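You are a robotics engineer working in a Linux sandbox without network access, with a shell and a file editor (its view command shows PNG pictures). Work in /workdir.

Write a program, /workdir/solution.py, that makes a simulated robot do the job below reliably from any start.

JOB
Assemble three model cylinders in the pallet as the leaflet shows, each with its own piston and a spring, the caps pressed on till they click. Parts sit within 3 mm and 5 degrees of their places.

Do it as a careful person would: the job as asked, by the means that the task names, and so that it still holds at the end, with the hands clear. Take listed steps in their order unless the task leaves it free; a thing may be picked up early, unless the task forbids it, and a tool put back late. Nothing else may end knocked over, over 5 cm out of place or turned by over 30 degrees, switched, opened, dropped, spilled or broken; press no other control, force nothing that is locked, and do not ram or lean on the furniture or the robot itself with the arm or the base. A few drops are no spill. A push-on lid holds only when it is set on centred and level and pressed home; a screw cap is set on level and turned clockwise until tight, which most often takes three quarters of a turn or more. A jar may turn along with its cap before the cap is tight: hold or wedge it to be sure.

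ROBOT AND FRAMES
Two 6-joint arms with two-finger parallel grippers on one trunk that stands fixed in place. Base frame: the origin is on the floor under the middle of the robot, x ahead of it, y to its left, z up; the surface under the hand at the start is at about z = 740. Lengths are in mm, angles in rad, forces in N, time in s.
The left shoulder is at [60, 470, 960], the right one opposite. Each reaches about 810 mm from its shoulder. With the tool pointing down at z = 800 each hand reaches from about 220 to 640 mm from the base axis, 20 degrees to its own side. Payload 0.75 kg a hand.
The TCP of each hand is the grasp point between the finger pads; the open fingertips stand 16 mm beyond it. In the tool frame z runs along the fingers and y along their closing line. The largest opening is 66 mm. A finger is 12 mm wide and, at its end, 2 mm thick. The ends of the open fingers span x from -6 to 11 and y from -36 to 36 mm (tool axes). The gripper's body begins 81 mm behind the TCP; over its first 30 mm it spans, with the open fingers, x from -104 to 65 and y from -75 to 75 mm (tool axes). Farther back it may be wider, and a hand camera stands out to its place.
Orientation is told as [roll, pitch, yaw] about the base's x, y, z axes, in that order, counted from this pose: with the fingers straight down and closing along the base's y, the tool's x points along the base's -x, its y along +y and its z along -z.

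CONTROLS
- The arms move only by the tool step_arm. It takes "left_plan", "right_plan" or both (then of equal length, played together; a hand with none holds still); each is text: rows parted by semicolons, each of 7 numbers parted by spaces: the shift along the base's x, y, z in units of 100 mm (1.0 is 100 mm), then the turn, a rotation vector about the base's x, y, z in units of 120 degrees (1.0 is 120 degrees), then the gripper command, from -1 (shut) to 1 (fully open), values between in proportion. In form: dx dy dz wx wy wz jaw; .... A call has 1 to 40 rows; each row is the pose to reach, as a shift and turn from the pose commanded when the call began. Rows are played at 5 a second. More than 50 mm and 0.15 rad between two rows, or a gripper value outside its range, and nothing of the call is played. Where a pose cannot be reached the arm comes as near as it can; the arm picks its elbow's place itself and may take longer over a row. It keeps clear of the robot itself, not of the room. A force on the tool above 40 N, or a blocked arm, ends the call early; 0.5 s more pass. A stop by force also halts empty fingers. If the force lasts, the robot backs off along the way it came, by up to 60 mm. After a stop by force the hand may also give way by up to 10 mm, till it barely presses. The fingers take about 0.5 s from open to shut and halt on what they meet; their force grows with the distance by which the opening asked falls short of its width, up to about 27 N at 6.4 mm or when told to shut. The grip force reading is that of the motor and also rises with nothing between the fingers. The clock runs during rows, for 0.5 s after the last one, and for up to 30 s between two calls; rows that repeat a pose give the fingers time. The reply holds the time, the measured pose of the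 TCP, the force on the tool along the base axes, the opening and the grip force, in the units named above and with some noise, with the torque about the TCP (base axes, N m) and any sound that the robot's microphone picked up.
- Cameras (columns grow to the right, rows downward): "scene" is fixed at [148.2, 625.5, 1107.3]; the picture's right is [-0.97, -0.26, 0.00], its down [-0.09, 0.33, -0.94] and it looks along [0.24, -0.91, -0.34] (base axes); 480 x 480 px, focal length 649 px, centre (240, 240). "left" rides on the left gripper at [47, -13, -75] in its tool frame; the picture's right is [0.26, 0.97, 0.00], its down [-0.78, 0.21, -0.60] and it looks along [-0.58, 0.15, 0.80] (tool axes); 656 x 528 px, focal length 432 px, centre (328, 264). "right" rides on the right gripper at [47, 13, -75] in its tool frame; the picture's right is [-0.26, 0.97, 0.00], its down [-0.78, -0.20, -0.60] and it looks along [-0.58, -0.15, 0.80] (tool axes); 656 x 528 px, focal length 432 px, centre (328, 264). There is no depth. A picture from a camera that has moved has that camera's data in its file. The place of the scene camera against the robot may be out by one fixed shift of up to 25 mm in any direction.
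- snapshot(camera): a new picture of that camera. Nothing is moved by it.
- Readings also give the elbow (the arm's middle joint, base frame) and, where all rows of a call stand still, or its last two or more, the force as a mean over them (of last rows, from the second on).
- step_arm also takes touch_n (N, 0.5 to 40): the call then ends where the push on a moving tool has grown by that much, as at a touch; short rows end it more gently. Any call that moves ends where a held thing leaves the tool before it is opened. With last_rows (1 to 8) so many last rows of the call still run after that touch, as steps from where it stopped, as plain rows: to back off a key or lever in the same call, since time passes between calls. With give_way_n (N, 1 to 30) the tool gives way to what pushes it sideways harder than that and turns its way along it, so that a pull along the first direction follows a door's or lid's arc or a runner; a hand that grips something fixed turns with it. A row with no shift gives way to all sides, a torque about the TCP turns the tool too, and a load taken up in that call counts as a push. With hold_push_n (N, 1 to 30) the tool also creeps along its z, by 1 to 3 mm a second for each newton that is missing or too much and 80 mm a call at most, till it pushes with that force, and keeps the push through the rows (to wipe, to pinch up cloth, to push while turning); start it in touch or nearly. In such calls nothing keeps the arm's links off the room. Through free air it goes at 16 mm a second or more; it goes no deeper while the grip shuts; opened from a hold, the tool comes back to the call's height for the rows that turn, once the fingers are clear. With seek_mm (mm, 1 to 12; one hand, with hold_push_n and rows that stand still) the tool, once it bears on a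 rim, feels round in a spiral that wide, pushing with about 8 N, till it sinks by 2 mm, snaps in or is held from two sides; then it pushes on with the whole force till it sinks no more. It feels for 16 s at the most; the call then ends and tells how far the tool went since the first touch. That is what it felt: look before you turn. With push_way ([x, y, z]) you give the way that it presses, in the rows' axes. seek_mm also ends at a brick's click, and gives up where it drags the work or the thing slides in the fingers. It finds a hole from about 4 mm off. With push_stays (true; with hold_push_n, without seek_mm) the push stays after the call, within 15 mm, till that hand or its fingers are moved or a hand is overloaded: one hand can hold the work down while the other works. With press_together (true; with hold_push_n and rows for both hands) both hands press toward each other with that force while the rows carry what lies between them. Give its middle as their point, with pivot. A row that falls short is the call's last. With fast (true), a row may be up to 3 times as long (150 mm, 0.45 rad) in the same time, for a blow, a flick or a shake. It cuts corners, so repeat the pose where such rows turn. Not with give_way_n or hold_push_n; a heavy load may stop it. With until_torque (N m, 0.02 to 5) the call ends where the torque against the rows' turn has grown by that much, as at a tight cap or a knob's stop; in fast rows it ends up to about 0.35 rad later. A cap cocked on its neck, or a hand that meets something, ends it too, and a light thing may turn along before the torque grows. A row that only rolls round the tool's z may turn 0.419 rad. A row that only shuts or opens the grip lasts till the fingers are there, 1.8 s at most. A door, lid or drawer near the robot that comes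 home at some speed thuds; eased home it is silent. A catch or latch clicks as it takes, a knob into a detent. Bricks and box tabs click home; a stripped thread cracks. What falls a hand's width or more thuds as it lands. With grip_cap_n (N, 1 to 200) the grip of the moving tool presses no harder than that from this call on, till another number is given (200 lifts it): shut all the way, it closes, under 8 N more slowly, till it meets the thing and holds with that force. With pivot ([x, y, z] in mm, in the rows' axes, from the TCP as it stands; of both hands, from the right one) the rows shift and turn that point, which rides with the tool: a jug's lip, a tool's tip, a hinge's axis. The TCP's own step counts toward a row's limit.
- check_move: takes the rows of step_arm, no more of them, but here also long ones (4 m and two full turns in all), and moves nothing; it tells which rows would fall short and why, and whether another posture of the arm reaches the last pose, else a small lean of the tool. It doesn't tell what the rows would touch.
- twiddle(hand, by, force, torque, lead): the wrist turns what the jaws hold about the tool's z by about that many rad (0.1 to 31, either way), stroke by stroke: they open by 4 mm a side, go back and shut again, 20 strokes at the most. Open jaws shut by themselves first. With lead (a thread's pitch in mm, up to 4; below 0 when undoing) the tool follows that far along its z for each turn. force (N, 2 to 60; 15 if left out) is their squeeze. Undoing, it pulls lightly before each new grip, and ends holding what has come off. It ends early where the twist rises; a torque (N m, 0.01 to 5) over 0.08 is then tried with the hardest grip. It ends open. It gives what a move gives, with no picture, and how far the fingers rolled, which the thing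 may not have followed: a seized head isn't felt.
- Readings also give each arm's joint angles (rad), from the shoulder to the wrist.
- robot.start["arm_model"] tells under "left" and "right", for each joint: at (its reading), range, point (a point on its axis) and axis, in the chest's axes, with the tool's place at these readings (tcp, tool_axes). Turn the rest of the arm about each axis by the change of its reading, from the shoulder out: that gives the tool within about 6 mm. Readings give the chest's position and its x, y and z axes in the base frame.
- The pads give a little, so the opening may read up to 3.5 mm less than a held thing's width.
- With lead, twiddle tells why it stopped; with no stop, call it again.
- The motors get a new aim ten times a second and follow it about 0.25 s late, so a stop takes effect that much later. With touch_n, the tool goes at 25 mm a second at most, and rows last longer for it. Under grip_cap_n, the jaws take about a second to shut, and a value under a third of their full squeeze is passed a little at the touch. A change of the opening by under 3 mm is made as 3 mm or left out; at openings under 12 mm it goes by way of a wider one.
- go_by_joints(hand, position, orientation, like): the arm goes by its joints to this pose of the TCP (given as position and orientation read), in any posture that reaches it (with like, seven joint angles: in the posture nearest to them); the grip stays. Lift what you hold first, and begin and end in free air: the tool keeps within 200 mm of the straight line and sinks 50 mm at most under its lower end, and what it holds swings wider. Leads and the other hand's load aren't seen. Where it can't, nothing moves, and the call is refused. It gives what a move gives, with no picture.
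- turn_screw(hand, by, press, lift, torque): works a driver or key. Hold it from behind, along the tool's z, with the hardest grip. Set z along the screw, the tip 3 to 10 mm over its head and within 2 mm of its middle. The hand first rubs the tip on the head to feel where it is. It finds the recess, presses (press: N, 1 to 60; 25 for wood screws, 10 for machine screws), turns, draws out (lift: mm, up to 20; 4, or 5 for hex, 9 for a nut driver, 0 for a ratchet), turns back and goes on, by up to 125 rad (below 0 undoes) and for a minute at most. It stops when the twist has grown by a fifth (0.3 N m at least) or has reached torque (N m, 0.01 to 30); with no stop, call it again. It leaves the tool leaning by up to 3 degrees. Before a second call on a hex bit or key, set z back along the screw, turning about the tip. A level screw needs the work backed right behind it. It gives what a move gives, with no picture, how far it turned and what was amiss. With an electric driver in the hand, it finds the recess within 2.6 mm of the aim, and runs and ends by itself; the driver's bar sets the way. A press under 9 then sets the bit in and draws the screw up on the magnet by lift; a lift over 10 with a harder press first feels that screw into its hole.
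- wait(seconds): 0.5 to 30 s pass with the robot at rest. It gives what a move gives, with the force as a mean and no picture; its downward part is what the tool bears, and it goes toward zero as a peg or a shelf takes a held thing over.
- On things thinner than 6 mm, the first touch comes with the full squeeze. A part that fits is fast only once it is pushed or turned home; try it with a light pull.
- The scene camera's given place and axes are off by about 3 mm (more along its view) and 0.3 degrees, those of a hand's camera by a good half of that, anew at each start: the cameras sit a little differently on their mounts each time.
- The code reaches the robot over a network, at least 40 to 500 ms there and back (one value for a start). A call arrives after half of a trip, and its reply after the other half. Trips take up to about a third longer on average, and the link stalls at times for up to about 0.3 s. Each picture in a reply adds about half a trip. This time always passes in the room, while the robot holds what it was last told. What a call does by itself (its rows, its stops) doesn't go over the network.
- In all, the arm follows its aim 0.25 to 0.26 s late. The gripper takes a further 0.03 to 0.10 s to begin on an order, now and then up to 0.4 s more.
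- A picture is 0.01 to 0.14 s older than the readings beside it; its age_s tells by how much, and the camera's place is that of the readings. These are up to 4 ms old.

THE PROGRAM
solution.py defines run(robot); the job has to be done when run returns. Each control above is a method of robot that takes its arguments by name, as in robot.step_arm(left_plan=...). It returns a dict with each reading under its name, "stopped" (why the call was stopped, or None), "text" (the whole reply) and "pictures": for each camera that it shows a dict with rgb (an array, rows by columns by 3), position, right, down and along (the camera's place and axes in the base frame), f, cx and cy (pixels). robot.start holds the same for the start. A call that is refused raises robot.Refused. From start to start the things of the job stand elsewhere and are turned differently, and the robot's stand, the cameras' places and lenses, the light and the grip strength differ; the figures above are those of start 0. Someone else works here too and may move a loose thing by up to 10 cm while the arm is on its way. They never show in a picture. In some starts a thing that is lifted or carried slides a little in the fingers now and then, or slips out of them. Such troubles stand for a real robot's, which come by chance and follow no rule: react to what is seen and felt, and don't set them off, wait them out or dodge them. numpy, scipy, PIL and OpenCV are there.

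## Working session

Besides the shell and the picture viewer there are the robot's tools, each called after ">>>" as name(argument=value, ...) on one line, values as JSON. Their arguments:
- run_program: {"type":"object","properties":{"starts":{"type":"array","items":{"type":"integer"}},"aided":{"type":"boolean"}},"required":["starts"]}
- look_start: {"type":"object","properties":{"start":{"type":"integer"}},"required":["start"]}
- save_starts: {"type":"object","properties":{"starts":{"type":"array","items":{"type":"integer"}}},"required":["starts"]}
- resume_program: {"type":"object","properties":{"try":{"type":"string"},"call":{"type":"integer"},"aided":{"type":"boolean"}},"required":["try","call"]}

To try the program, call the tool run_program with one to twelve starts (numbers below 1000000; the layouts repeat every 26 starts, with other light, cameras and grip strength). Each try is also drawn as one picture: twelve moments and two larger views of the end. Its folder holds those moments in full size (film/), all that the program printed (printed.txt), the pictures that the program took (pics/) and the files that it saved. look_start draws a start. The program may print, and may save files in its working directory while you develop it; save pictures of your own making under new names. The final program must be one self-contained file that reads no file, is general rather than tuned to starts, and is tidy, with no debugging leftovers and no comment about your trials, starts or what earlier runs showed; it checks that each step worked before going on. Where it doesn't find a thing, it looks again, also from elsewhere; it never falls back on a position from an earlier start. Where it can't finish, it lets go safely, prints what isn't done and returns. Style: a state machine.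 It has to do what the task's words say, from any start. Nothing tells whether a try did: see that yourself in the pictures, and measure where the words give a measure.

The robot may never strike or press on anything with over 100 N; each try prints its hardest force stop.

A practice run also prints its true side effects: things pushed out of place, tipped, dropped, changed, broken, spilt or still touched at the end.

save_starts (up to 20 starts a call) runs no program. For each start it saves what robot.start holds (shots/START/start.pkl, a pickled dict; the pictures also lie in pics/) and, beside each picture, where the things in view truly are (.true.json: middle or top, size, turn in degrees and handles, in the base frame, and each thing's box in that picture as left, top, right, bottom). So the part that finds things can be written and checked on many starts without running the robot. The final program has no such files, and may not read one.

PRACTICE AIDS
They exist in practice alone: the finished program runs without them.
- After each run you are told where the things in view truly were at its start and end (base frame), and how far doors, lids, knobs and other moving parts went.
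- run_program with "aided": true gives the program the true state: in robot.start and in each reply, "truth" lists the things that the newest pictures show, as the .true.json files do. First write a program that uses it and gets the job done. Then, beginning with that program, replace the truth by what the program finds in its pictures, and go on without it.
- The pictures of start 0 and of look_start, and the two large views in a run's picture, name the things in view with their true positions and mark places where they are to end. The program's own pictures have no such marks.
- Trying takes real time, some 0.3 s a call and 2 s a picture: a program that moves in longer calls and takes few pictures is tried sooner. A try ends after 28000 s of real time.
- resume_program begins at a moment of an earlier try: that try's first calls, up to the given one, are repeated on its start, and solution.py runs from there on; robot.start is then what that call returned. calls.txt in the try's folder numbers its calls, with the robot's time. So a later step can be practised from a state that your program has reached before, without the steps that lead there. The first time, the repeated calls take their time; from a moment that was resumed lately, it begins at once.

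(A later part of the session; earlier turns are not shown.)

```bash
cd /workdir && wc -l src/*.py dev/*.py && cat dev/build.sh && ls runs
```

```text
   259 src/a_geom.py
   334 src/b_vision.py
   274 src/c_arm.py
   186 src/d_bench.py
   563 src/e_job.py
    63 dev/base.py
    27 dev/e1.py
    26 dev/e2.py
    20 dev/e3.py
    11 dev/ed.py
    94 dev/hook.py
    22 dev/kin.py
    17 dev/lib.py
    16 dev/mont.py
    28 dev/show.py
    17 dev/t1.py
    28 dev/t10.py
    12 dev/t11.py
    24 dev/t12.py
    26 dev/t13.py
    21 dev/t14.py
    19 dev/t15.py
    18 dev/t16.py
     7 dev/t17.py
     8 dev/t18.py
    17 dev/t19.py
     4 dev/t2.py
    21 dev/t20.py
    17 dev/t3.py
     4 dev/t4.py
    34 dev/t5.py
    27 dev/t6.py
    40 dev/t7.py
    53 dev/t8.py
    10 dev/t9.py
    97 dev/tk.py
    23 dev/x1.py
    34 dev/x2.py
    19 dev/x3.py
  2520 total
#!/bin/bash
# build.sh [extra files]: solution.py = src + extras
cd /workdir && cat src/*.py "$@" > solution.py && python3 -c "import ast;ast.parse(open('solution.py').read())" && wc -l solution.py
002_start1
004_start9
005_start9
006_start9
007_start9
008_start9
009_start10
009_start3
009_start9
010_start10
010_start14
010_start5
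011_start10
011_start14
011_start21
011_start3
012_start10
012_start14
012_start2
012_start21
```

```bash
cd /workdir && cat src/a_geom.py src/b_vision.py
```

```text
"""Assembles three model cylinders (body, piston, spring, cap) in the pallet.

The arms' readings are some degrees off and their joints stick, so:
  * every hand picture is fitted to the known outlines of the things in view, and a
    Kalman filter learns from that both where the things are and how the arms err;
  * every fine move ends in a fading shake of the joints, which frees them of friction.
Lengths are in mm, angles in rad unless a name or comment says otherwise.
"""
from collections import namedtuple

import cv2
import numpy as np
from scipy.optimize import least_squares
from scipy.spatial.transform import Rotation

TABLE = 740.0
UP = np.array([0.0, 0.0, 1.0])
TOOL_DOWN = np.diag([-1.0, 1.0, -1.0])
SIDES = ("left", "right")


# ---------------------------------------------------------------- rigid motions

def turn(vector):
    return cv2.Rodrigues(np.asarray(vector, float))[0]


def turn_between(first, second):
    return Rotation.from_matrix(second[:3, :3] @ first[:3, :3].T).as_rotvec()


def frame(position=(0, 0, 0), axes=np.eye(3)):
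    pose = np.eye(4)
    pose[:3, :3], pose[:3, 3] = axes, position
    return pose


def squared(axes):
    u, _, v = np.linalg.svd(axes)
    return u @ v


def carry(pose, points):
    return np.asarray(points, float) @ pose[:3, :3].T + pose[:3, 3]


def carry_back(pose, points):
    return (np.asarray(points, float) - pose[:3, 3]) @ pose[:3, :3]


def nudged(pose, twist):
    """The pose shifted by twist[:3] and turned about its own origin by twist[3:]."""
    return frame(pose[:3, 3] + twist[:3], turn(twist[3:]) @ pose[:3, :3])


def shifted(pose, shift):
    return frame(pose[:3, 3] + shift, pose[:3, :3])


def twist_between(first, second):
    return np.r_[second[:3, 3] - first[:3, 3], turn_between(first, second)]


def lever(offset):
    """Restates a twist for a point that lies at this offset."""
    matrix = np.eye(6)
    matrix[:3, 3:] = np.cross(np.eye(3), offset).T
    return matrix


def both(axes):
    return np.kron(np.eye(2), axes)


def unit(vectors):
    return vectors / (np.linalg.norm(vectors, axis=-1, keepdims=True) + 1e-12)


def grid(reach, step):
    """Level shifts on a square grid."""
    steps = np.arange(-int(reach / step), int(reach / step) + 1) * step
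    x, y = np.meshgrid(steps, steps)
    return np.c_[x.ravel(), y.ravel(), np.zeros(x.size)]


def slant(pose):
    """Degrees between a pose's z and the vertical."""
    return float(np.degrees(np.arccos(np.clip(pose[2, 2], -1, 1))))


# ---------------------------------------------------------------- shapes
# A shape gives its outline as seen from an eye (points, tangents and weights, in its own
# frame, which stands on the middle of its foot), its solid, and points on its top face.

def ring(radius, z, step, weight=1.0, centre=(0, 0)):
    count = int(np.clip(2 * np.pi * radius / step, 10, 72))
    angle = np.arange(count) * 2 * np.pi / count
    cos, sin = np.cos(angle), np.sin(angle)
    return np.c_[centre[0] + radius * cos, centre[1] + radius * sin, np.full(count, z),
                 -sin, cos, np.zeros(count), np.full(count, weight)]


def line(start, end, step, weight=1.0):
    start, end = np.array(start, float), np.array(end, float)
    count = int(np.clip(np.linalg.norm(end - start) / step, 2, 40))
    part = (np.arange(count)[:, None] + 0.5) / count
    return np.c_[start + (end - start) * part, np.tile(unit(end - start), (count, 1)),
                 np.full(count, weight)]


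def flanks(radius, low, high, eye, step, weight=1.0):
    bearing = np.arctan2(eye[1], eye[0])
    spread = np.arccos(min(1.0, radius / max(np.hypot(eye[0], eye[1]), 1e-6)))
    feet = [(radius * np.cos(a), radius * np.sin(a)) for a in (bearing - spread, bearing + spread)]
    return np.vstack([line((*foot, low), (*foot, high), step, weight) for foot in feet])


def rectangle(half_x, half_y, z, step, weight=1.0, centre=(0, 0)):
    corners = [(centre[0] + a * half_x, centre[1] + b * half_y, z)
               for a, b in ((-1, -1), (1, -1), (1, 1), (-1, 1), (-1, -1))]
    return np.vstack([line(a, b, step, weight) for a, b in zip(corners, corners[1:])])


def facing(curve, eye):
    """Which points of an anticlockwise level curve have their outer side toward the eye."""
    outward = np.c_[curve[:, 4], -curve[:, 3]]
    return ((eye[:2] - curve[:, :2]) * outward).sum(1) > 0


class Round:
    """A turned part: rings (radius, z, weight) and tubes (inner, outer, low, high)."""
    yaws = (0.0,)

    def __init__(self, kind, colour, rings, tubes, face, bore=0.0):
        self.kind, self.colour, self.rings, self.tubes, self.bore = kind, colour, rings, tubes, bore
        self.perches = (0.0, 10.0) if kind == "cap" else (0.0,)     # heights over the ground
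        self.radius = max(tube[1] for tube in tubes)
        self.height = max(tube[3] for tube in tubes)
        self.reach = np.hypot(self.radius, self.height)
        self.face = np.vstack([ring(r, z, r / 2.5)[:, :3] for r, z in face])

    def outline(self, eye, step):
        curves = [ring(r, z, step, weight) for r, z, weight in self.rings]
        return curves + [flanks(outer, low + 0.5, high - 0.5, eye, step)
                         for _, outer, low, high in self.tubes if high - low > 8]

    def solid(self, points, margin):
        radius, z = np.hypot(points[..., 0], points[..., 1]), points[..., 2]
        inside = np.zeros(z.shape, bool)
        for inner, outer, low, high in self.tubes:
            inside |= ((radius >= (inner - margin if inner else 0)) & (radius < outer + margin)
                       & (z > low - margin) & (z < high + margin))
        return inside

    def distance(self, points):
        radius, z = np.hypot(points[..., 0], points[..., 1]), points[..., 2]
        return np.min([np.maximum(np.maximum(radius - outer, inner - radius - 99 * (inner == 0)),
                                  np.maximum(z - high, low - z))
                       for inner, outer, low, high in self.tubes], axis=0)


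class Spring(Round):
    """Only the outermost edges of the wire are used, so the coils' turn doesn't matter."""
    COIL, WIRE = 7.3, 0.6

    def __init__(self):
        super().__init__("spring", "wire", [], [(6.7, 7.9, 0, 20)], [(self.COIL, 19.4)])

    def outline(self, eye, step):
        curves = [flanks(self.radius, 2, 18, eye, step, 0.7)]
        for z, near in ((self.WIRE, True), (self.height - self.WIRE, False)):
            wire = ring(self.COIL, z, step / 1.5)
            across = unit(np.cross(wire[:, 3:6], eye - wire[:, :3]))
            across *= np.sign((across[:, :2] * wire[:, :2]).sum(1))[:, None]
            outer, inner = wire.copy(), wire.copy()
            outer[:, :3] += self.WIRE * across
            inner[:, :3] -= self.WIRE * across
            toward = facing(wire, eye)
            curves += [outer[toward]] if near else [outer[~toward], inner]
        return curves

    def solid(self, points, margin):
        return super().solid(points, margin) & (margin > 0)


class Tray:
    kind, half, height, floor, reach = "tray", (74.7, 92.2), 12.0, 5.0, 120.0
    yaws, perches = np.radians(np.arange(-30, 31, 3)), (-14.0, 0.0, 14.0)

    def __init__(self, colour):
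        self.colour = colour
        self.face = rectangle(self.half[0] - 9, self.half[1] - 9, self.floor, 14)[:, :3]

    def outline(self, eye, step):
        rim = rectangle(*self.half, self.height, 1.5 * step)
        near = facing(rim, eye)
        foot = rim[near] * [1, 1, 0, 1, 1, 1, 0.3]
        return [rim[~near], foot]

    def solid(self, points, margin):
        x, y, z = np.abs(points[..., 0]), np.abs(points[..., 1]), points[..., 2]
        beyond = np.maximum(x - self.half[0], y - self.half[1])
        return (beyond < margin) & (beyond > -3) & (z < self.height + margin)

    def distance(self, points):
        beyond = (np.abs(points[..., :2]) - self.half).max(-1)
        return np.maximum(np.abs(beyond + 1.5) - 1.5, points[..., 2] - self.height)

    def top(self, points):
        return self.floor * (np.abs(points[..., :2]) < self.half).all(-1)


class Pallet:
    kind, colour, half, height, reach = "pallet", None, (50.0, 112.0), 24.0, 125.0
    block, base, floor = (36.0, 100.0), 10.0, 15.0
    pockets, mark_x = (64.0, 0.0, -64.0), -43.0
    yaws, perches = np.radians(np.arange(-21, 22, 3)), (0.0,)
    face = np.zeros((0, 3))

    def outline(self, eye, step):
        curves = [rectangle(*self.block, self.height, 1.5 * step, 0.7),
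                  rectangle(*self.half, self.base, 1.5 * step, 0.5)]
        mouths = np.vstack([ring(21.45, self.height, step, 1, (0, y)) for y in self.pockets])
        throats = np.vstack([ring(20.4, self.height - 1, step, 0.7, (0, y)) for y in self.pockets])
        marks = np.vstack([rectangle(4, 15, self.base + 0.3, step, 1, (self.mark_x, y))
                           for y in self.pockets])
        return curves + [mouths, throats[~facing(throats, eye)], marks]

    def solid(self, points, margin):
        margin = min(margin, 0.0)
        x, y, z = np.abs(points[..., 0]), np.abs(points[..., 1]), points[..., 2]
        pocket = np.hypot(x, np.minimum(y, np.abs(y - self.pockets[0]))) < 20.9 - margin
        return ((x < self.block[0] + margin) & (y < self.block[1] + margin)
                & (z < self.height + margin) & ~(pocket & (z > self.floor)))

    def distance(self, points):
        return np.minimum((np.abs(points) - (*self.block, self.height)).max(-1),
                          (np.abs(points) - (*self.half, self.base)).max(-1))

    def top(self, points):
        level = np.abs(points[..., :2])
        return np.where((level < self.block).all(-1), self.height, self.base * (level < self.half).all(-1))


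def body(colour, bore):
    return Round("body", colour,
                 [(19.9, 24.8, 1), (15.5, 25, 0.7), (bore + 0.4, 20.5, 0.7), (19.9, 0.2, 0.7)],
                 [(15.2, 20, 0, 25), (bore, 19, 0, 21), (0, 19, 0, 2)], [(17.7, 25)], bore)


def piston(colour, radius):
    return Round("piston", colour,
                 [(3.9, 18.9, 1), (radius, 2.9, 0.7), (radius, 0.2, 1)],
                 [(0, radius, 0, 3), (0, 4, 2, 19)], [(2, 19), (radius - 1.5, 3)])


def cap():
    return Round("cap", "cyan", [(19.9, 8.9, 1), (4.2, 9, 0.7), (19.9, 4.1, 0.7)],
                 [(4.2, 20, 4, 9), (4.2, 15, 0, 5)], [(10, 9), (16, 9)])


# ---------------------------------------------------------------- pictures

TIP = np.array([3.5, 0.0, 15.9])        # middle of the fingertips' ends, in the tool frame
TOE = np.array([7.0, 0.0, 15.9])        # their lowest corner, when the hand leans


def camera_pose(shot):
    return frame(shot["position"], squared(np.c_[shot["right"], shot["down"], shot["along"]]))


def finger_edges(gap):
    """The fingers' outline in the tool frame; the last column tells the brighter side."""
    edges = []
    for sign in (1, -1):
        def at(x, out, z):
            return np.array([x, sign * (gap / 2 + out), z])
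        edges += [line(at(7.0, 0, 15.9), at(0.0, 0, 15.9), 0.9, -sign),
                  line(at(-2.1, 0.2, 13.9), at(-16, 4.02, -25), 1.7, -sign),
                  line(at(8.8, 3.4, 13.7), at(14.75, 15.4, -15), 1.3, sign)]
    return np.vstack(edges)


class Picture:
    """One hand camera picture, with its edges and colours."""

    def __init__(self, shot):
        self.f, self.centre = shot["f"], np.array([shot["cx"], shot["cy"]]) - 0.5
        self.rgb = cv2.GaussianBlur(np.asarray(shot["rgb"], np.float32), (0, 0), 0.7)
        self.size = np.array(self.rgb.shape[1::-1])
        self.tone = 12 * np.sqrt(self.rgb + 25)
        self.free = np.ones(self.rgb.shape[:2], np.float32)
        self.fields, self.tints = {}, {}

    def project(self, camera, points):
        local = carry_back(camera, points)
        depth = np.maximum(local[..., 2:], 1.0)
        return self.centre + self.f * local[..., :2] / depth, local[..., 2]

    def normals(self, camera, points, tangents):
        """Pixels, the curve's normals there, and pixels gained per mm of a point's shift."""
        pixels, depth = self.project(camera, points)
        along = unit(self.project(camera, points + 0.1 * tangents)[0] - pixels)
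        normal = np.c_[along[:, 1], -along[:, 0]]
        pull = np.c_[normal * self.f, -((pixels - self.centre) * normal).sum(1)]
        return pixels, normal, pull / np.maximum(depth, 1.0)[:, None] @ camera[:3, :3].T

    def hide_fingers(self, mount, gap):
        hidden = np.zeros(self.rgb.shape[:2], np.uint8)
        corners = np.array([[8.4, 0, 16], [8.4, 2.5, 16], [13.5, 13, -9], [27, 24, -38],
                            [10, 60, -55], [-23, 6, -45], [-1.4, 0, 16]]) + [0, gap / 2, 0]
        for sign in (1, -1):
            cv2.fillPoly(hidden, [np.int32(self.project(mount, corners * [1, sign, 1])[0])], 1)
        self.free = 1 - cv2.dilate(hidden, np.ones((7, 7), np.uint8)).astype(np.float32)
        self.free[:3] = self.free[-3:] = self.free[:, :3] = self.free[:, -3:] = 0

    def pick(self, image, pixels):
        whole = np.clip(np.rint(pixels), 0, self.size - 1).astype(np.int32)
        return image[whole[..., 1], whole[..., 0]]

    def field(self, blur):
        """Edge direction as a doubled angle, of length 1 on a clear edge, and the free area."""
        if blur not in self.fields:
            tone = cv2.GaussianBlur(self.tone, (0, 0), 0.5 + blur / 4)
            dx, dy = (cv2.Sobel(tone, -1, a, 1 - a) / 8 for a in (1, 0))
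            xx, xy, yy = (dx * dx).sum(2), (dx * dy).sum(2), (dy * dy).sum(2)
            floor = 3.0 + 4 * np.median(xx + yy)
            field = np.dstack([xx - yy, 2 * xy]) * (self.free / (xx + yy + floor))[..., None]
            self.fields[blur] = np.dstack([cv2.GaussianBlur(field, (0, 0), blur), self.free])
        return self.fields[blur]

    def tint(self, colour):
        """1 where the picture has this colour."""
        if not self.tints:
            red, green, blue = np.moveaxis(self.rgb + 4, 2, 0)
            top, low = self.rgb.max(2) + 4, self.rgb.min(2) + 4
            light = np.percentile(top[self.free > 0], 90)
            plain = low > 0.66 * top
            self.tints = {
                "red": (red > 1.7 * green) & (red > 1.6 * blue) & (green < 1.45 * blue) & (red > 60),
                "black": (top < 0.42 * light) & (top - low < 24),
                "silver": plain & (top > 0.42 * light),
                "wire": (low > 0.55 * top) & (top > 0.3 * light),
                "cyan": (blue > 1.45 * red) & (green > 1.25 * red) & (blue > 0.5 * light),
                "blue": (blue > 1.25 * red) & (blue > 1.15 * green),
                "green": (green > 1.2 * red) & (green > 1.2 * blue)}
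            self.tints = {name: mask * self.free for name, mask in self.tints.items()}
        return self.tints[colour]

    def edges(self, pixels, normal, span, brighter=None):
        """Where the best edge within span pixels lies along each normal, and how strong it is."""
        steps = np.arange(-span - 1, span + 1.01, 0.5)
        path = pixels[:, None] + steps[None, :, None] * normal[:, None]
        along = np.c_[-normal[:, 1], normal[:, 0]][:, None]
        profile = 0
        for offset in (-1.5, 0, 1.5):
            where = (path + offset * along).astype(np.float32)
            profile = profile + cv2.remap(self.rgb, where[..., 0], where[..., 1], cv2.INTER_LINEAR,
                                          borderMode=cv2.BORDER_REPLICATE) / 3
        slope = profile[:, 2:] - profile[:, :-2]
        if brighter is None:
            strength = np.linalg.norm(slope, axis=2)
        else:
            strength = np.maximum(0, slope.sum(2) * brighter[:, None]) / 1.7
        before, here, after, steps = strength[:, :-2], strength[:, 1:-1], strength[:, 2:], steps[2:-2]
        merit = ((here >= before) & (here > after)) * np.sqrt(here) * np.exp(-(steps / span) ** 2)
        best = np.arange(len(pixels)), merit.argmax(1)
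        bend = np.minimum(before[best] - 2 * here[best] + after[best], -1e-6)
        offset = steps[best[1]] + np.clip(0.25 * (before[best] - after[best]) / bend, -0.3, 0.3)
        return pixels + offset[:, None] * normal, here[best] * (merit[best] > 0)

    def scores(self, camera, curve, face, colour, shifts, blur):
        """How well an outline (and the colour of a face) fits at each of some shifts."""
        middle = shifts.mean(0)
        normal = self.normals(camera, curve[:, :3] + middle, curve[:, 3:6])[1]
        double = np.c_[normal[:, 0] ** 2 - normal[:, 1] ** 2, 2 * normal[:, 0] * normal[:, 1]]
        moved = np.float32(shifts @ camera[:3, :3]).T[:, :, None]

        def under(image, points):
            x, y, z = np.float32(carry_back(camera, points)).T[:, None] + moved
            zoom = np.float32(self.f) / np.maximum(z, 1)
            return cv2.remap(image, x * zoom + np.float32(self.centre[0]),
                             y * zoom + np.float32(self.centre[1]), cv2.INTER_NEAREST)

        weight = curve[:, 6]
        found = under(self.field(blur), curve[:, :3]).reshape(len(shifts), -1)
        fitting = found @ np.float32(np.c_[double * weight[:, None], 0 * weight].ravel())
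        score = fitting / np.maximum(found[:, 2::3] @ np.float32(weight), 0.6 * weight.sum())
        if colour and len(face):
            share = under(self.tint(colour), face).sum(1) / np.maximum(under(self.free, face).sum(1), 1)
            score = score * np.clip(share / 0.6, 0, 1)
        return score

    def fit_mount(self, given, gap):
        """The camera's true place on the hand, from the fingers' outline, or None."""
        edges = finger_edges(gap)
        twist, spread = np.zeros(6), np.array([3, 3, 4, 0.005, 0.005, 0.005])
        for span in (22, 12, 6, 3):
            pixels, normal, _ = self.normals(nudged(given, twist), edges[:, :3], edges[:, 3:6])
            found, strength = self.edges(pixels, normal, span, edges[:, 6])

            def misfit(scaled):
                seen = self.project(nudged(given, scaled * spread), edges[:, :3])[0]
                return np.r_[((seen - found) * normal).sum(1)[strength > 6], scaled]
            result = least_squares(misfit, twist / spread, loss="soft_l1", f_scale=0.3)
            twist = result.x * spread
        return nudged(given, twist) if (np.abs(result.fun) < 0.6).sum() > 0.7 * len(edges) else None


# ---------------------------------------------------------------- what is known of the room

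RESTING = np.array([30, 30, 0.1, 0.001, 0.001, 0.1])    # doubt about a thing that stands level
SEEN, FOUND = 0.3, 0.35     # least score of a thing where it is expected, and where it is not


class Thing:
    """A part, tray or pallet. Its pose is kept in the frame of its holder, if it has one."""

    def __init__(self, name, shape, world):
        self.name, self.shape = name, shape
        self.local, self.holder = None, None
        self.last_place, self.refuted = None, []
        self.slot = world.enrol(self, np.zeros(6))

    def correct(self, change):
        if self.local is not None:
            self.local = nudged(self.local, change)

    def pose(self):
        return self.local if self.holder is None else self.holder.pose() @ self.local

    def place(self):
        return self.pose()[:3, 3]

    def forget(self):
        if self.local is not None:
            self.last_place, self.local, self.holder = self.place(), None, None

    def held(self):
        return isinstance(self.holder, Arm)

    def sensitivity(self, size):
        """The thing's twist per unit of each of the filter's states."""
        matrix = np.zeros((6, size))
        if self.holder is None:
            matrix[:, self.slot] = np.eye(6)
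            return matrix
        holder = self.holder.pose()
        matrix[:, self.slot] = both(holder[:3, :3])
        return matrix + lever(self.place() - holder[:3, 3]) @ self.holder.sensitivity(size)


class World:
    """A Kalman filter over the arms' errors and the things' poses."""

    def __init__(self):
        self.members, self.things = [], []
        self.cov = np.zeros((0, 0))

    def enrol(self, member, spread):
        first = len(self.cov)
        self.cov = np.pad(self.cov, (0, len(spread)))
        slot = np.arange(first, len(self.cov))
        self.cov[slot, slot] = np.square(spread)
        self.members.append(member)
        return slot

    def add(self, name, shape):
        self.things.append(Thing(name, shape, self))
        return self.things[-1]

    def known(self):
        return [thing for thing in self.things if thing.local is not None]

    def put(self, thing, pose, spread, holder=None):
        """Starts a thing's pose afresh."""
        thing.local = pose if holder is None else np.linalg.inv(holder.pose()) @ pose
        thing.holder = holder
        self.cov[thing.slot, :] = self.cov[:, thing.slot] = 0
        self.loosen(thing, spread)

    def loosen(self, thing, spread):
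        """Adds doubt, told along the base's axes."""
        axes = np.eye(6) if thing.holder is None else both(thing.holder.pose()[:3, :3])
        self.cov[np.ix_(thing.slot, thing.slot)] += axes.T @ np.diag(np.square(spread)) @ axes

    def remember(self):
        return self.cov.copy(), [dict(vars(member)) for member in self.members]

    def restore(self, memory):
        self.cov = memory[0].copy()
        for member, values in zip(self.members, memory[1]):
            vars(member).update(values)

    def narrow(self, matrix, spread):
        """Takes in that these sums of the states are about zero."""
        link = self.cov @ matrix.T
        self.cov = self.cov - link @ np.linalg.solve(matrix @ link + spread ** 2 * np.eye(len(matrix)), link.T)

    def fade(self, member, slot, values, spread, kept):
        """Lets some of a member's states drift back toward zero."""
        self.cov[slot, :] *= kept
        self.cov[:, slot] *= kept
        self.cov[slot, slot] += (1 - kept ** 2) * np.square(spread)
        change = np.zeros(len(self.cov))
        change[slot] = (kept - 1) * values
        member.correct(change[member.slot])

    def relative(self, thing, arm):
        """The thing's twist as the hand sees it, per unit of each state."""
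        size = len(self.cov)
        return (thing.sensitivity(size)
                - lever(thing.place() - arm.pose()[:3, 3]) @ arm.sensitivity(size))

    def doubt(self, thing, arm):
        matrix = self.relative(thing, arm)
        return np.sqrt(np.maximum(np.diag(matrix @ self.cov @ matrix.T), 0))

    def outline(self, picture, camera, shape, pose, others=(), pixels_apart=7.0):
        """A shape's outline in its own frame, less what it or other things hide."""
        eye = carry_back(pose, camera[:3, 3])
        step = pixels_apart * np.linalg.norm(eye) / picture.f
        curve = np.vstack(shape.outline(eye, step))
        march = np.r_[0.9, 1.8, np.arange(3, 45, 2.0), np.arange(45, 120, 3.5)]
        rays = curve[:, None, :3] + march[:, None] * unit(eye - curve[:, None, :3])
        shown = ~shape.solid(rays[:, :24], -0.35).any(1)
        rays = carry(pose, rays)
        for other in others:
            near = np.linalg.norm(rays[:, ::4] - other.place(), axis=2).min(1) < other.shape.reach + 8
            if near.any():
                shown[near] &= ~other.shape.solid(carry_back(other.pose(), rays[near]), 0.7).any(1)
        return curve[shown]

    def match(self, picture, camera, shape, pose, shifts, turns, blur, others=()):
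        """The best of the pose's shifted and turned copies, and its score."""
        curve = self.outline(picture, camera, shape, shifted(pose, shifts.mean(0)), others, 9.0)
        best = (pose, 0.0)
        for vector in turns if len(curve) > 5 else ():
            trial = nudged(pose, np.r_[0, 0, 0, vector])
            placed = np.c_[carry(trial, curve[:, :3]), curve[:, 3:6] @ trial[:3, :3].T, curve[:, 6]]
            score = picture.scores(camera, placed, carry(trial, shape.face), shape.colour, shifts, blur)
            if score.max() > best[1]:
                best = (shifted(trial, shifts[score.argmax()]), float(score.max()))
        return best

    def in_view(self, picture, camera, shape, pose):
        """The share of a shape's outline that lies in the free part of the picture."""
        curve = np.vstack(shape.outline(carry_back(pose, camera[:3, 3]), 4.0))
        pixels, depth = picture.project(camera, carry(pose, curve[:, :3]))
        return float(np.mean(picture.pick(picture.free, pixels) * (depth > 40) * (depth < 520)))

    def fit(self, picture, arm, guesses, span=4.0):
        """Takes in a picture. guesses maps each thing to use to its rough pose in it."""
        camera = arm.camera()
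        curves, pixels = {}, {}
        for thing, guess in guesses.items():
            others = [other for other in self.known() if other is not thing]
            curve = self.outline(picture, camera, thing.shape, guess, others)
            where = picture.normals(camera, carry(guess, curve[:, :3]), curve[:, 3:6] @ guess[:3, :3].T)
            shown = picture.pick(picture.free, where[0]) > 0
            if shown.sum() > 5:
                curves[thing], pixels[thing] = curve[shown], (where[0][shown], where[1][shown])
        size = len(self.cov)
        total, agreed = np.zeros(size), {}
        weights = np.zeros((size, size))
        spans = [span * 0.7 ** k for k in range(8) if span * 0.7 ** k > 2.2] + [2.2, 2.0, 1.6]
        for stage, span in enumerate(spans if curves else ()):
            found = {thing: picture.edges(*pixels[thing], span) for thing in curves}
            for again in range(3):
                weights, pull = np.zeros((size, size)), np.zeros(size)
                for thing, curve in curves.items():
                    pose, (edge, strength) = thing.pose(), found[thing]
                    points = carry(pose, curve[:, :3])
                    seen, normal, gain = picture.normals(arm.camera(), points, curve[:, 3:6] @ pose[:3, :3].T)
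                    miss = ((edge - seen) * normal).sum(1)
                    doubtful = ((edge - pixels[thing][0]) * normal).sum(1) if stage + again == 0 else miss
                    weight = (curve[:, 6] * strength ** 2 / (strength ** 2 + 36)
                              / (1 + (3.5 * doubtful / span) ** 2) / 0.9 ** 2)
                    rows = np.c_[gain, np.cross(points - pose[:3, 3], gain)]
                    matrix = self.relative(thing, arm)
                    weights += matrix.T @ (rows.T @ (rows * weight[:, None])) @ matrix
                    pull += matrix.T @ (rows.T @ (weight * miss))
                    agreed[thing] = float(np.mean((np.abs(miss) < 0.9) & (strength > 3)))
                    if again == 2:
                        pixels[thing] = (seen, normal)
                step = np.linalg.solve(np.eye(size) + self.cov @ weights,
                                       self.cov @ (pull + weights @ total)) - total
                for member in self.members:
                    member.correct(step[member.slot])
                total += step
        cov = np.linalg.solve(np.eye(size) + self.cov @ weights, self.cov)
        self.cov = (cov + cov.T) / 2
        return agreed
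```

```bash
cd /workdir && cat src/c_arm.py src/d_bench.py
```

```text
# ---------------------------------------------------------------- the arms

JOINTS = [0, 1, 3, 4, 5, 6]
STIFFNESS = np.array([60, 205, 245, 15, 100, 15]) * 1000.0      # of the joints, in N mm per rad
STICKING = np.array([0.9, 1.6, 1.8, 1.8, 2.6, 2.0]) / 1000      # what a shake leaves of friction
PLAY = np.array([4, 13, -5.5, 4, 4, 5]) / 1000      # command that it takes to free a joint
WOBBLE = np.array([0.6] * 3 + [0.005] * 3)          # what no model of the arm's errors explains
METRIC = np.array([1, 1, 1, 200, 200, 200])
WIDE = 66.0


class Interrupted(Exception):
    """A move was ended early by the robot."""


def shake(first, last, waves):
    """Rows of joint offsets: waves whose height runs from first to last times PLAY."""
    rows = 6 * waves
    return np.outer(np.linspace(first, last, rows) * np.sin((np.arange(rows) + 0.5) * np.pi / 3), PLAY)


def between(first, second, part):
    return nudged(first, part * twist_between(first, second))


def tool_axes(heading, lean):
    """The fingers close along a level line and lean out toward the heading."""
    return turn(UP * heading) @ turn([0, -lean, 0]) @ TOOL_DOWN


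class Droop:
    """A Kalman filter for how far the joints rest from their command.

    Its states: five weights that bear on the joints, a rest for each joint that holds
    only nearby, and the twist by which the remembered command is off.
    """
    NEARBY = np.array([0.7, 1, 1, 1.5, 1.5, 1.5]) / 1000

    def __init__(self):
        self.values = np.r_[0.021, 0.011, -0.007, np.zeros(8)]
        self.cov = np.diag(np.r_[0.012, 0.008, [0.008] * 3, self.NEARBY, [8.0] * 3, [0.004] * 3] ** 2)
        self.last = np.zeros(6)

    @staticmethod
    def terms(pose, joints):
        wrist = (lever(-200 * pose[:3, 2]) @ joints)[2]
        loads = np.zeros((6, 5))
        loads[[1, 2], [0, 1]] = wrist[1:3] / (500, 300)
        loads[[1, 2, 4], [2, 3, 4]] = (joints[2] - wrist)[[1, 2, 4]] / 200
        return np.c_[loads, np.eye(6)]

    def at(self, pose, joints):
        return self.terms(pose, joints) @ self.values

    def lose_command(self):
        self.cov[11:, :] = self.cov[:, 11:] = 0
        self.cov[11:, 11:] = np.diag(np.square([8.0] * 3 + [0.02] * 3))

    def learn(self, q, pose, joints, lag):
        """Takes in a command less its reading; returns the twist that mends the command."""
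        kept, near = np.exp(-np.linalg.norm(q - self.last) / 0.3), slice(5, 11)
        self.last = q
        self.values[near] *= kept
        self.cov[near, :] *= kept
        self.cov[:, near] *= kept
        self.cov[near, near] += (1 - kept ** 2) * np.diag(self.NEARBY ** 2)
        matrix = np.c_[self.terms(pose, joints), np.linalg.inv(joints)]
        link = self.cov @ matrix.T
        gain = link @ np.linalg.inv(matrix @ link + np.diag(STICKING ** 2))
        change = gain @ (lag - self.at(pose, joints))
        self.values, self.cov = self.values + change[:11], self.cov - gain @ link.T
        return -change[11:]


class Arm:
    """One arm: its chain, the errors of its readings, and its moves between true poses."""

    def __init__(self, side, robot, world):
        self.side, self.robot, self.world = side, robot, world
        start = robot.start
        model = start["arm_model"][side]
        chest = frame(start["chest position"], squared(np.array(start["chest axes"]).T))
        self.home = np.array(model["at"])[JOINTS]
        self.limits = np.array(model["range"])[JOINTS]
        self.points = carry(chest, np.array(model["point"])[JOINTS])
        self.axes = unit(np.array(model["axis"])[JOINTS] @ chest[:3, :3].T)
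        self.tool = chest @ frame(model["tcp"], squared(np.array(model["tool_axes"]).T))
        self.shoulder = self.points[1]
        # Joint offsets, bending under weight, the tool's and the shoulder's seats, wobble.
        spread = np.r_[0.03, 0.015, 0.02, 0.05, 0.03, 0.04, [0.01] * 3,
                       [1.5] * 3, [0.015] * 3, [3.0] * 3, [0.005] * 3, WOBBLE]
        self.slot, self.error = world.enrol(self, spread), np.zeros(len(spread))
        self.q, self.cached, self.clicks = self.home, None, 0
        self.read(start)
        world.narrow(self.sensitivity(len(world.cov))[:3], 7.0)
        self.droop = Droop()
        self.command = frame(self.commanding(self.q)[:3, 3], TOOL_DOWN)
        self.mount = np.linalg.inv(self.chain(self.q)[0]) @ camera_pose(start["pictures"][side])
        self.mounted = False
        self.goal = self.last_look = self.pose()
        self.opening = WIDE

    def chain(self, q):
        """The tool's pose as the robot reckons it, and its twist per turn of each joint."""
        rotation, shift, axes, points = np.eye(3), np.zeros(3), [], []
        for axis, point, angle in zip(self.axes, self.points, q - self.home):
            axes.append(rotation @ axis)
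            points.append(rotation @ point + shift)
            rotation = rotation @ turn(axis * angle)
            shift = points[-1] - rotation @ point
        pose = frame(shift, rotation) @ self.tool
        return pose, np.c_[np.cross(axes, pose[:3, 3] - points), axes].T

    def truly(self, q):
        """The tool's true pose at these readings, and its twist per unit of each error."""
        pose, joints = self.chain(q + self.error[:6])
        pitching = joints[:, [1, 2, 4]]
        rest = np.hstack([pitching * pitching[2] / 400, both(pose[:3, :3]),
                          lever(pose[:3, 3] - self.shoulder), np.eye(6)])
        return nudged(pose, rest @ self.error[6:]), np.hstack([joints, rest])

    def solve(self, pose, q, model):
        """Joint readings that come nearest to the pose."""
        for _ in range(25):
            now, matrix = model(q)
            miss, matrix = twist_between(now, pose) * METRIC, matrix[:, :6] * METRIC[:, None]
            step = np.linalg.solve(matrix.T @ matrix + 4 * np.eye(6), matrix.T @ miss)
            size = np.abs(step).max()
            q = q + step * min(1.0, 0.4 / (size + 1e-9))
            q[2] = max(q[2], 0.1)
            if size < 2e-5:
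                break
        return q

    def reaches(self, pose, bend=0.55):
        """Whether the arm gets there with its elbow and wrist bent by at least so much."""
        if np.linalg.norm(carry(pose, [0, 0, -200]) - self.shoulder) > 620:
            return False
        q = self.solve(pose, self.home, self.truly)
        miss = twist_between(self.truly(q)[0], pose) * METRIC
        return bool(np.abs(miss).max() < 0.5 and q[2] > bend and q[4] > 0.8 * bend - 0.1
                    and (q > self.limits[:, 0] + 0.1).all() and (q < self.limits[:, 1] - 0.1).all())

    def bearing(self, place):
        return np.arctan2(place[1] - self.shoulder[1], place[0] - self.shoulder[0])

    def correct(self, change):
        self.error, self.cached = self.error + change, None

    def state(self):
        if self.cached is None:
            self.cached = self.truly(self.q)
        return self.cached

    def pose(self):
        return self.state()[0]

    def camera(self):
        return self.pose() @ self.mount

    def sensitivity(self, size):
        matrix = np.zeros((6, size))
        matrix[:, self.slot] = self.state()[1]
        return matrix

    def read(self, reply):
        self.force = float(np.linalg.norm(reply[self.side + "_force"]))
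        self.clicks += any(word in str(reply.get("heard")) for word in ("snap", "click"))
        axes = Rotation.from_euler("xyz", reply[self.side + "_orientation"]).as_matrix() @ TOOL_DOWN
        angles = np.array(reply[self.side + "_joint angles"])[JOINTS]
        self.q = self.solve(frame(reply[self.side + "_position"], axes), angles, self.chain)
        self.gap, self.cached = reply[self.side + "_finger_gap"], None

    def snapshot(self):
        shot = self.robot.snapshot(camera=self.side)["pictures"][self.side]
        moved = np.linalg.norm(twist_between(self.last_look, self.pose()) * METRIC)
        self.world.fade(self, self.slot[-6:], self.error[-6:], WOBBLE, 0.97 * np.exp(-moved / 90))
        self.last_look = self.pose()
        picture = Picture(shot)
        if not self.mounted and self.opening == WIDE:
            mount = picture.fit_mount(self.mount, self.gap)
            if mount is not None:
                self.mount, self.mounted = mount, True
        picture.hide_fingers(self.mount, self.gap)
        return picture

    def commanding(self, q):
        """The command under which the joints rest at these readings."""
        return self.chain(q + self.droop.at(*self.chain(q)))[0]

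    def take_bearings(self):
        """Starts afresh from where the arm is, when it has not done as it was told."""
        self.command, self.goal = self.commanding(self.q), self.pose()
        self.droop.lose_command()

    def play(self, path):
        """Commands a list of joint readings, row by row."""
        self.send([self.commanding(q) for q in path])

    def send(self, commands):
        poses = [self.command]
        for last in commands:
            first = poses[-1]
            twist = twist_between(first, last)
            count = int(max(np.linalg.norm(twist[:3]) / 45, np.linalg.norm(twist[3:]) / 0.14)) + 1
            poses += [between(first, last, k / count) for k in range(1, count + 1)]
        scale, jaw = np.array([100] * 3 + [np.radians(120)] * 3), 2 * self.opening / WIDE - 1
        for first in range(1, len(poses), 40):
            batch = poses[first:first + 40]
            rows = [np.r_[twist_between(self.command, pose) / scale, jaw] for pose in batch]
            plan = "; ".join(" ".join("%.6f" % value for value in row) for row in rows)
            try:
                reply = self.robot.step_arm(**{self.side + "_plan": plan})
            except self.robot.Refused as refusal:
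                self.goal = self.pose()
                raise Interrupted(refusal) from refusal
            self.read(reply)
            self.command = batch[-1]
            if reply["stopped"]:
                self.take_bearings()
                raise Interrupted(reply["stopped"])

    def joints_along(self, poses):
        path = [self.q]
        for pose in poses:
            path.append(self.solve(pose, path[-1], self.truly))
        return np.array(path[1:])

    def travel(self, *stops, stride=28.0):
        """Goes through the poses along straight lines, with a lead for the joints' friction."""
        poses = [self.goal]
        for stop in stops:
            first = poses[-1]
            count = int(1.5 * np.linalg.norm(twist_between(first, stop) * METRIC) / stride) + 2
            parts = np.arange(1, count + 1) / count
            poses += [between(first, stop, part * part * (3 - 2 * part)) for part in parts]
        path = self.joints_along(poses)
        lead = 0.85 * np.abs(PLAY) * np.clip(np.diff(path, axis=0) / 0.0006, -1, 1)
        self.goal = stops[-1]
        self.play([*(path[1:] + lead), path[-1] + lead[-1], path[-1]])
        if np.linalg.norm(twist_between(self.goal, self.pose()) * METRIC) > 30:
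            self.take_bearings()

    def settle(self, pose, swing=1.7):
        """Comes to rest on a nearby pose in free air, and learns how the command is off."""
        q = self.joints_along([pose])[0]
        self.goal = pose
        self.play([*(q + shake(swing, 0.3, 5)), q])
        lag = self.solve(self.command, self.q, self.chain) - self.q
        self.command = nudged(self.command, self.droop.learn(self.q, *self.chain(self.q), lag))

    def ease(self, pose, swing=1.15):
        """Goes slowly to a nearby pose, shaking just enough to keep the joints free."""
        waves = int(np.clip(np.linalg.norm(twist_between(self.goal, pose)[:3]) / 5, 2, 4))
        offsets = np.r_[shake(swing, swing, waves), shake(swing, 0.4, 2), np.zeros((1, 6))]
        parts = np.minimum(np.arange(1, len(offsets) + 1) / (6 * waves), 1)
        path = self.joints_along([between(self.goal, pose, part) for part in parts])
        self.goal = pose
        self.play(path + offsets)

    def grip(self, opening):
        """Opens or shuts the fingers where the hand is."""
        self.opening = float(np.clip(opening, 0, WIDE))
        self.send([self.command] * 4)

    def push(self, force):
        """Bears down with the fingertips, by the joints' torques alone, so nothing slides."""
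        pose, joints = self.chain(self.q)
        torque = -force * (lever(pose[:3, :3] @ TOE) @ joints)[2]
        first, last = self.command, self.commanding(self.q + torque / STIFFNESS)
        self.send([between(first, last, part) for part in (0.2, 0.4, 0.6, 0.8, 1, 1, 1)])
        self.goal = self.pose()


# ---------------------------------------------------------------- finding and following things

CREEP = np.array([0.2, 0.2, 0.15, 0.015, 0.015, 0.0])    # of a held part, from look to look
ASKEW = np.array([2.0, 2.0, 2.0, 0.08, 0.08, 0.0])       # doubt about a part that was upset
UNTURNED = np.zeros((1, 3))
COLOURS = ("red", "black", "silver")


def finger_points(opening):
    """Corners of the fingers' sections, in the tool frame."""
    return np.array([[x, sign * (opening / 2 + out), 15.9 - back]
                     for back in (0, 4, 8, 13, 20, 30, 42) for sign in (1, -1)
                     for x in (-2.5 - 0.36 * back, 3.5, 9.5 + 0.2 * back)
                     for out in (0.1 * back, 2.5 + 0.42 * back)])


class Bench(World):
    """The things of the job, and the ways to find them in a picture."""

    def __init__(self):
        super().__init__()
        self.trays = {colour: self.add(colour + " tray", Tray(colour)) for colour in ("blue", "green")}
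        self.pallet = self.add("pallet", Pallet())
        self.bodies, self.pistons, self.springs, self.caps = [], [], [], []
        for colour in COLOURS:
            narrow = colour == "black"
            self.bodies.append(self.add(colour + " body", body(colour, 8.2 if narrow else 10.2)))
            self.pistons.append(self.add("piston of the %s cylinder" % colour,
                                         piston("silver", 7.9) if narrow else piston("black", 9.9)))
            self.springs.append(self.add("spring of the %s cylinder" % colour, Spring()))
            self.caps.append(self.add("cap of the %s cylinder" % colour, cap()))
        self.stock = {"blue": self.bodies + self.pistons, "green": self.caps + self.springs}
        self.fixtures = [*self.trays.values(), self.pallet]
        self.pockets = {}

    def others(self, thing):
        return [other for other in self.known() if other is not thing]

    def ground(self, points):
        """The height of the table, tray or pallet at these places."""
        heights = [thing.shape.top(carry_back(thing.pose(), points))
                   for thing in self.fixtures if thing.local is not None]
        return TABLE + np.max([np.zeros(len(points)), *heights], axis=0)

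    def vacant(self, points, thing, margin):
        """Which of these places lie at least margin from the other parts."""
        free = np.ones(len(points), bool)
        for other in self.others(thing):
            if isinstance(other.shape, Round) and not other.held():
                apart = np.linalg.norm(points[:, :2] - other.place()[:2], axis=1)
                free &= apart > other.shape.radius + margin
        return free

    def room(self, tool, opening, skipped):
        """The fingers' least distance from the table and from all things but some."""
        points = carry(tool, finger_points(opening))
        return min([points[:, 2].min() - TABLE + 4]
                   + [thing.shape.distance(carry_back(thing.pose(), points)).min()
                      for thing in self.known() if thing not in skipped])

    def refine(self, picture, camera, thing, pose, reach):
        """The best level shift of a pose, up to reach, and its score."""
        pixel, others = np.linalg.norm(pose[:3, 3] - camera[:3, 3]) / picture.f, self.others(thing)
        if reach > 12 * pixel:
            shifts, reach = grid(reach, 2.5 * pixel), 4.5 * pixel
            pose = self.match(picture, camera, thing.shape, pose, shifts, UNTURNED, 2.5, others)[0]
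        return self.match(picture, camera, thing.shape, pose, grid(reach, pixel), UNTURNED, 1.0, others)

    def candidates(self, picture, camera, thing, centre, reach):
        """Rough poses of a standing thing round a centre, the likeliest first."""
        shape, found = thing.shape, []
        small = isinstance(shape, Round)
        tile, turns = 40 if small else 120, np.outer(shape.yaws, UP)
        for middle in np.r_[centre[:2], TABLE] + grid(reach + tile / 2, tile):
            if self.in_view(picture, camera, shape, frame(middle)) < 0.25:
                continue
            step = (2.5 if small else 4.0) * np.linalg.norm(middle - camera[:3, 3]) / picture.f
            spots = middle + grid(tile / 2 + step, step)
            if small:
                spots[:, 2] = self.ground(spots)
                spots = spots[self.vacant(spots, thing, shape.radius - 4)]
            for perch in shape.perches if len(spots) else ():
                found.append(self.match(picture, camera, shape, frame(), spots + perch * UP, turns,
                                        2.5 if small else 3.5))
        return sorted(found, key=lambda candidate: -candidate[1])

    def find_part(self, picture, arm, part, centre, reach):
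        """Looks for a part that stands upright, but not where it was taken for granted in vain."""
        camera = arm.camera()
        found = [self.refine(picture, camera, part, pose, 2.5)
                 for pose, _ in self.candidates(picture, camera, part, centre, reach)[:4]]
        found = [(pose, score) for pose, score in found if score > 0.6
                 or all(np.linalg.norm(pose[:3, 3] - place) > 6 for place in part.refuted)]
        pose, score = max(found, key=lambda candidate: candidate[1], default=(None, 0))
        if score < FOUND:
            return False
        self.put(part, pose, RESTING * [1, 1, 1, 1, 1, 0])
        self.fit(picture, arm, {part: pose})
        return True

    def find_fixture(self, picture, arm, thing, centre, reach):
        """Looks for a tray or the pallet, and keeps it only if its outline then fits."""
        found = self.candidates(picture, arm.camera(), thing, centre, reach)
        if not found or found[0][1] < 0.12:
            return False
        pose, before = found[0][0], self.remember()
        self.put(thing, shifted(pose, (TABLE - pose[2, 3]) * UP), RESTING)
        if self.fit(picture, arm, {thing: pose}, 12.0).get(thing, 0) > 0.45:
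            return True
        self.restore(before)
        return False

    def follow(self, picture, arm, thing):
        """The thing's rough pose in the picture, or None. It may have been nudged a little."""
        camera, least = arm.camera(), SEEN if isinstance(thing.shape, Round) else 0.6 * SEEN
        doubt = min(2.5 * self.doubt(thing, arm)[:2].max() + 0.5, 20)
        pose, score = self.refine(picture, camera, thing, thing.pose(), doubt)
        if thing.holder is None and score < 0.6:
            nudge, better = self.refine(picture, camera, thing, thing.pose(), doubt + 6)
            if better > max(1.3 * score, least + 0.1):
                self.loosen(thing, RESTING * np.linalg.norm(nudge[:3, 3] - thing.place()) / 30)
                return nudge
        return pose if score > least else None

    def look(self, arm):
        """Takes a picture and fits the known things to it. Returns it and the things seen."""
        picture = arm.snapshot()
        for thing in self.known():
            self.loosen(thing, CREEP if thing.held() else RESTING / 300)
        camera, guesses = arm.camera(), {}
        for thing in self.known():
            if (thing.held() and thing.holder is not arm
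                    or self.in_view(picture, camera, thing.shape, thing.pose()) < 0.25):
                continue
            pose = self.follow(picture, arm, thing)
            if pose is not None:
                guesses[thing] = pose
        agreed = self.fit(picture, arm, guesses, 5.0)
        return picture, {thing for thing in agreed if agreed[thing] > 0.35}

    def reconsider(self, picture, arm, part, shifts, turns):
        """Moves a part to a clearly better fit among some shifts and turns. Returns its score."""
        camera, before = arm.camera(), self.remember()
        present = self.refine(picture, camera, part, part.pose(), 0.6)[1]
        rough = self.match(picture, camera, part.shape, part.pose(), shifts, turns, 2.5, self.others(part))[0]
        self.put(part, rough, ASKEW, part.holder)
        self.fit(picture, arm, {part: rough}, 7.0)
        score = self.refine(picture, camera, part, part.pose(), 0.6)[1]
        if score > max(1.2 * present, FOUND):
            return score
        self.restore(before)
        return present

    def take_stock(self, picture, arm, seen, centre, reach, parts):
        """Looks anew for the fixtures and the loose parts that are not where they were."""
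        def missed(thing, share):
            return (thing.local is not None and thing not in seen
                    and self.in_view(picture, arm.camera(), thing.shape, thing.pose()) > share)
        for fixture in self.fixtures:
            if missed(fixture, 0.5):
                self.find_fixture(picture, arm, fixture, fixture.place(), 110)
        for part in parts:
            if missed(part, 0.9):
                part.forget()
        for part in parts:
            if part.local is None:
                self.find_part(picture, arm, part, centre, reach)

    def read_marks(self, picture, arm):
        """Tells the pockets apart by the colours of the marks before them."""
        shape, colours = self.pallet.shape, []
        for y in shape.pockets:
            patch = np.array([[shape.mark_x + a, y + b, shape.base] for a in (-1.5, 0, 1.5) for b in range(-10, 11, 2)])
            pixels = picture.project(arm.camera(), carry(self.pallet.pose(), patch))[0]
            free = picture.pick(picture.free, pixels) > 0
            if free.mean() < 0.4:
                return
            colours.append(np.median(picture.pick(picture.rgb, pixels[free]), axis=0))
        colours = np.array(colours)
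        redness = colours[:, 0] / (colours[:, 1:].mean(1) + 4)
        red = int(redness.argmax())
        black, silver = sorted({0, 1, 2} - {red}, key=lambda index: colours[index].sum())
        if redness[red] > 1.15 * redness[silver] and colours[silver].sum() > 1.15 * colours[black].sum():
            self.pockets = dict(zip(COLOURS, np.array(shape.pockets)[[red, black, silver]]))
```

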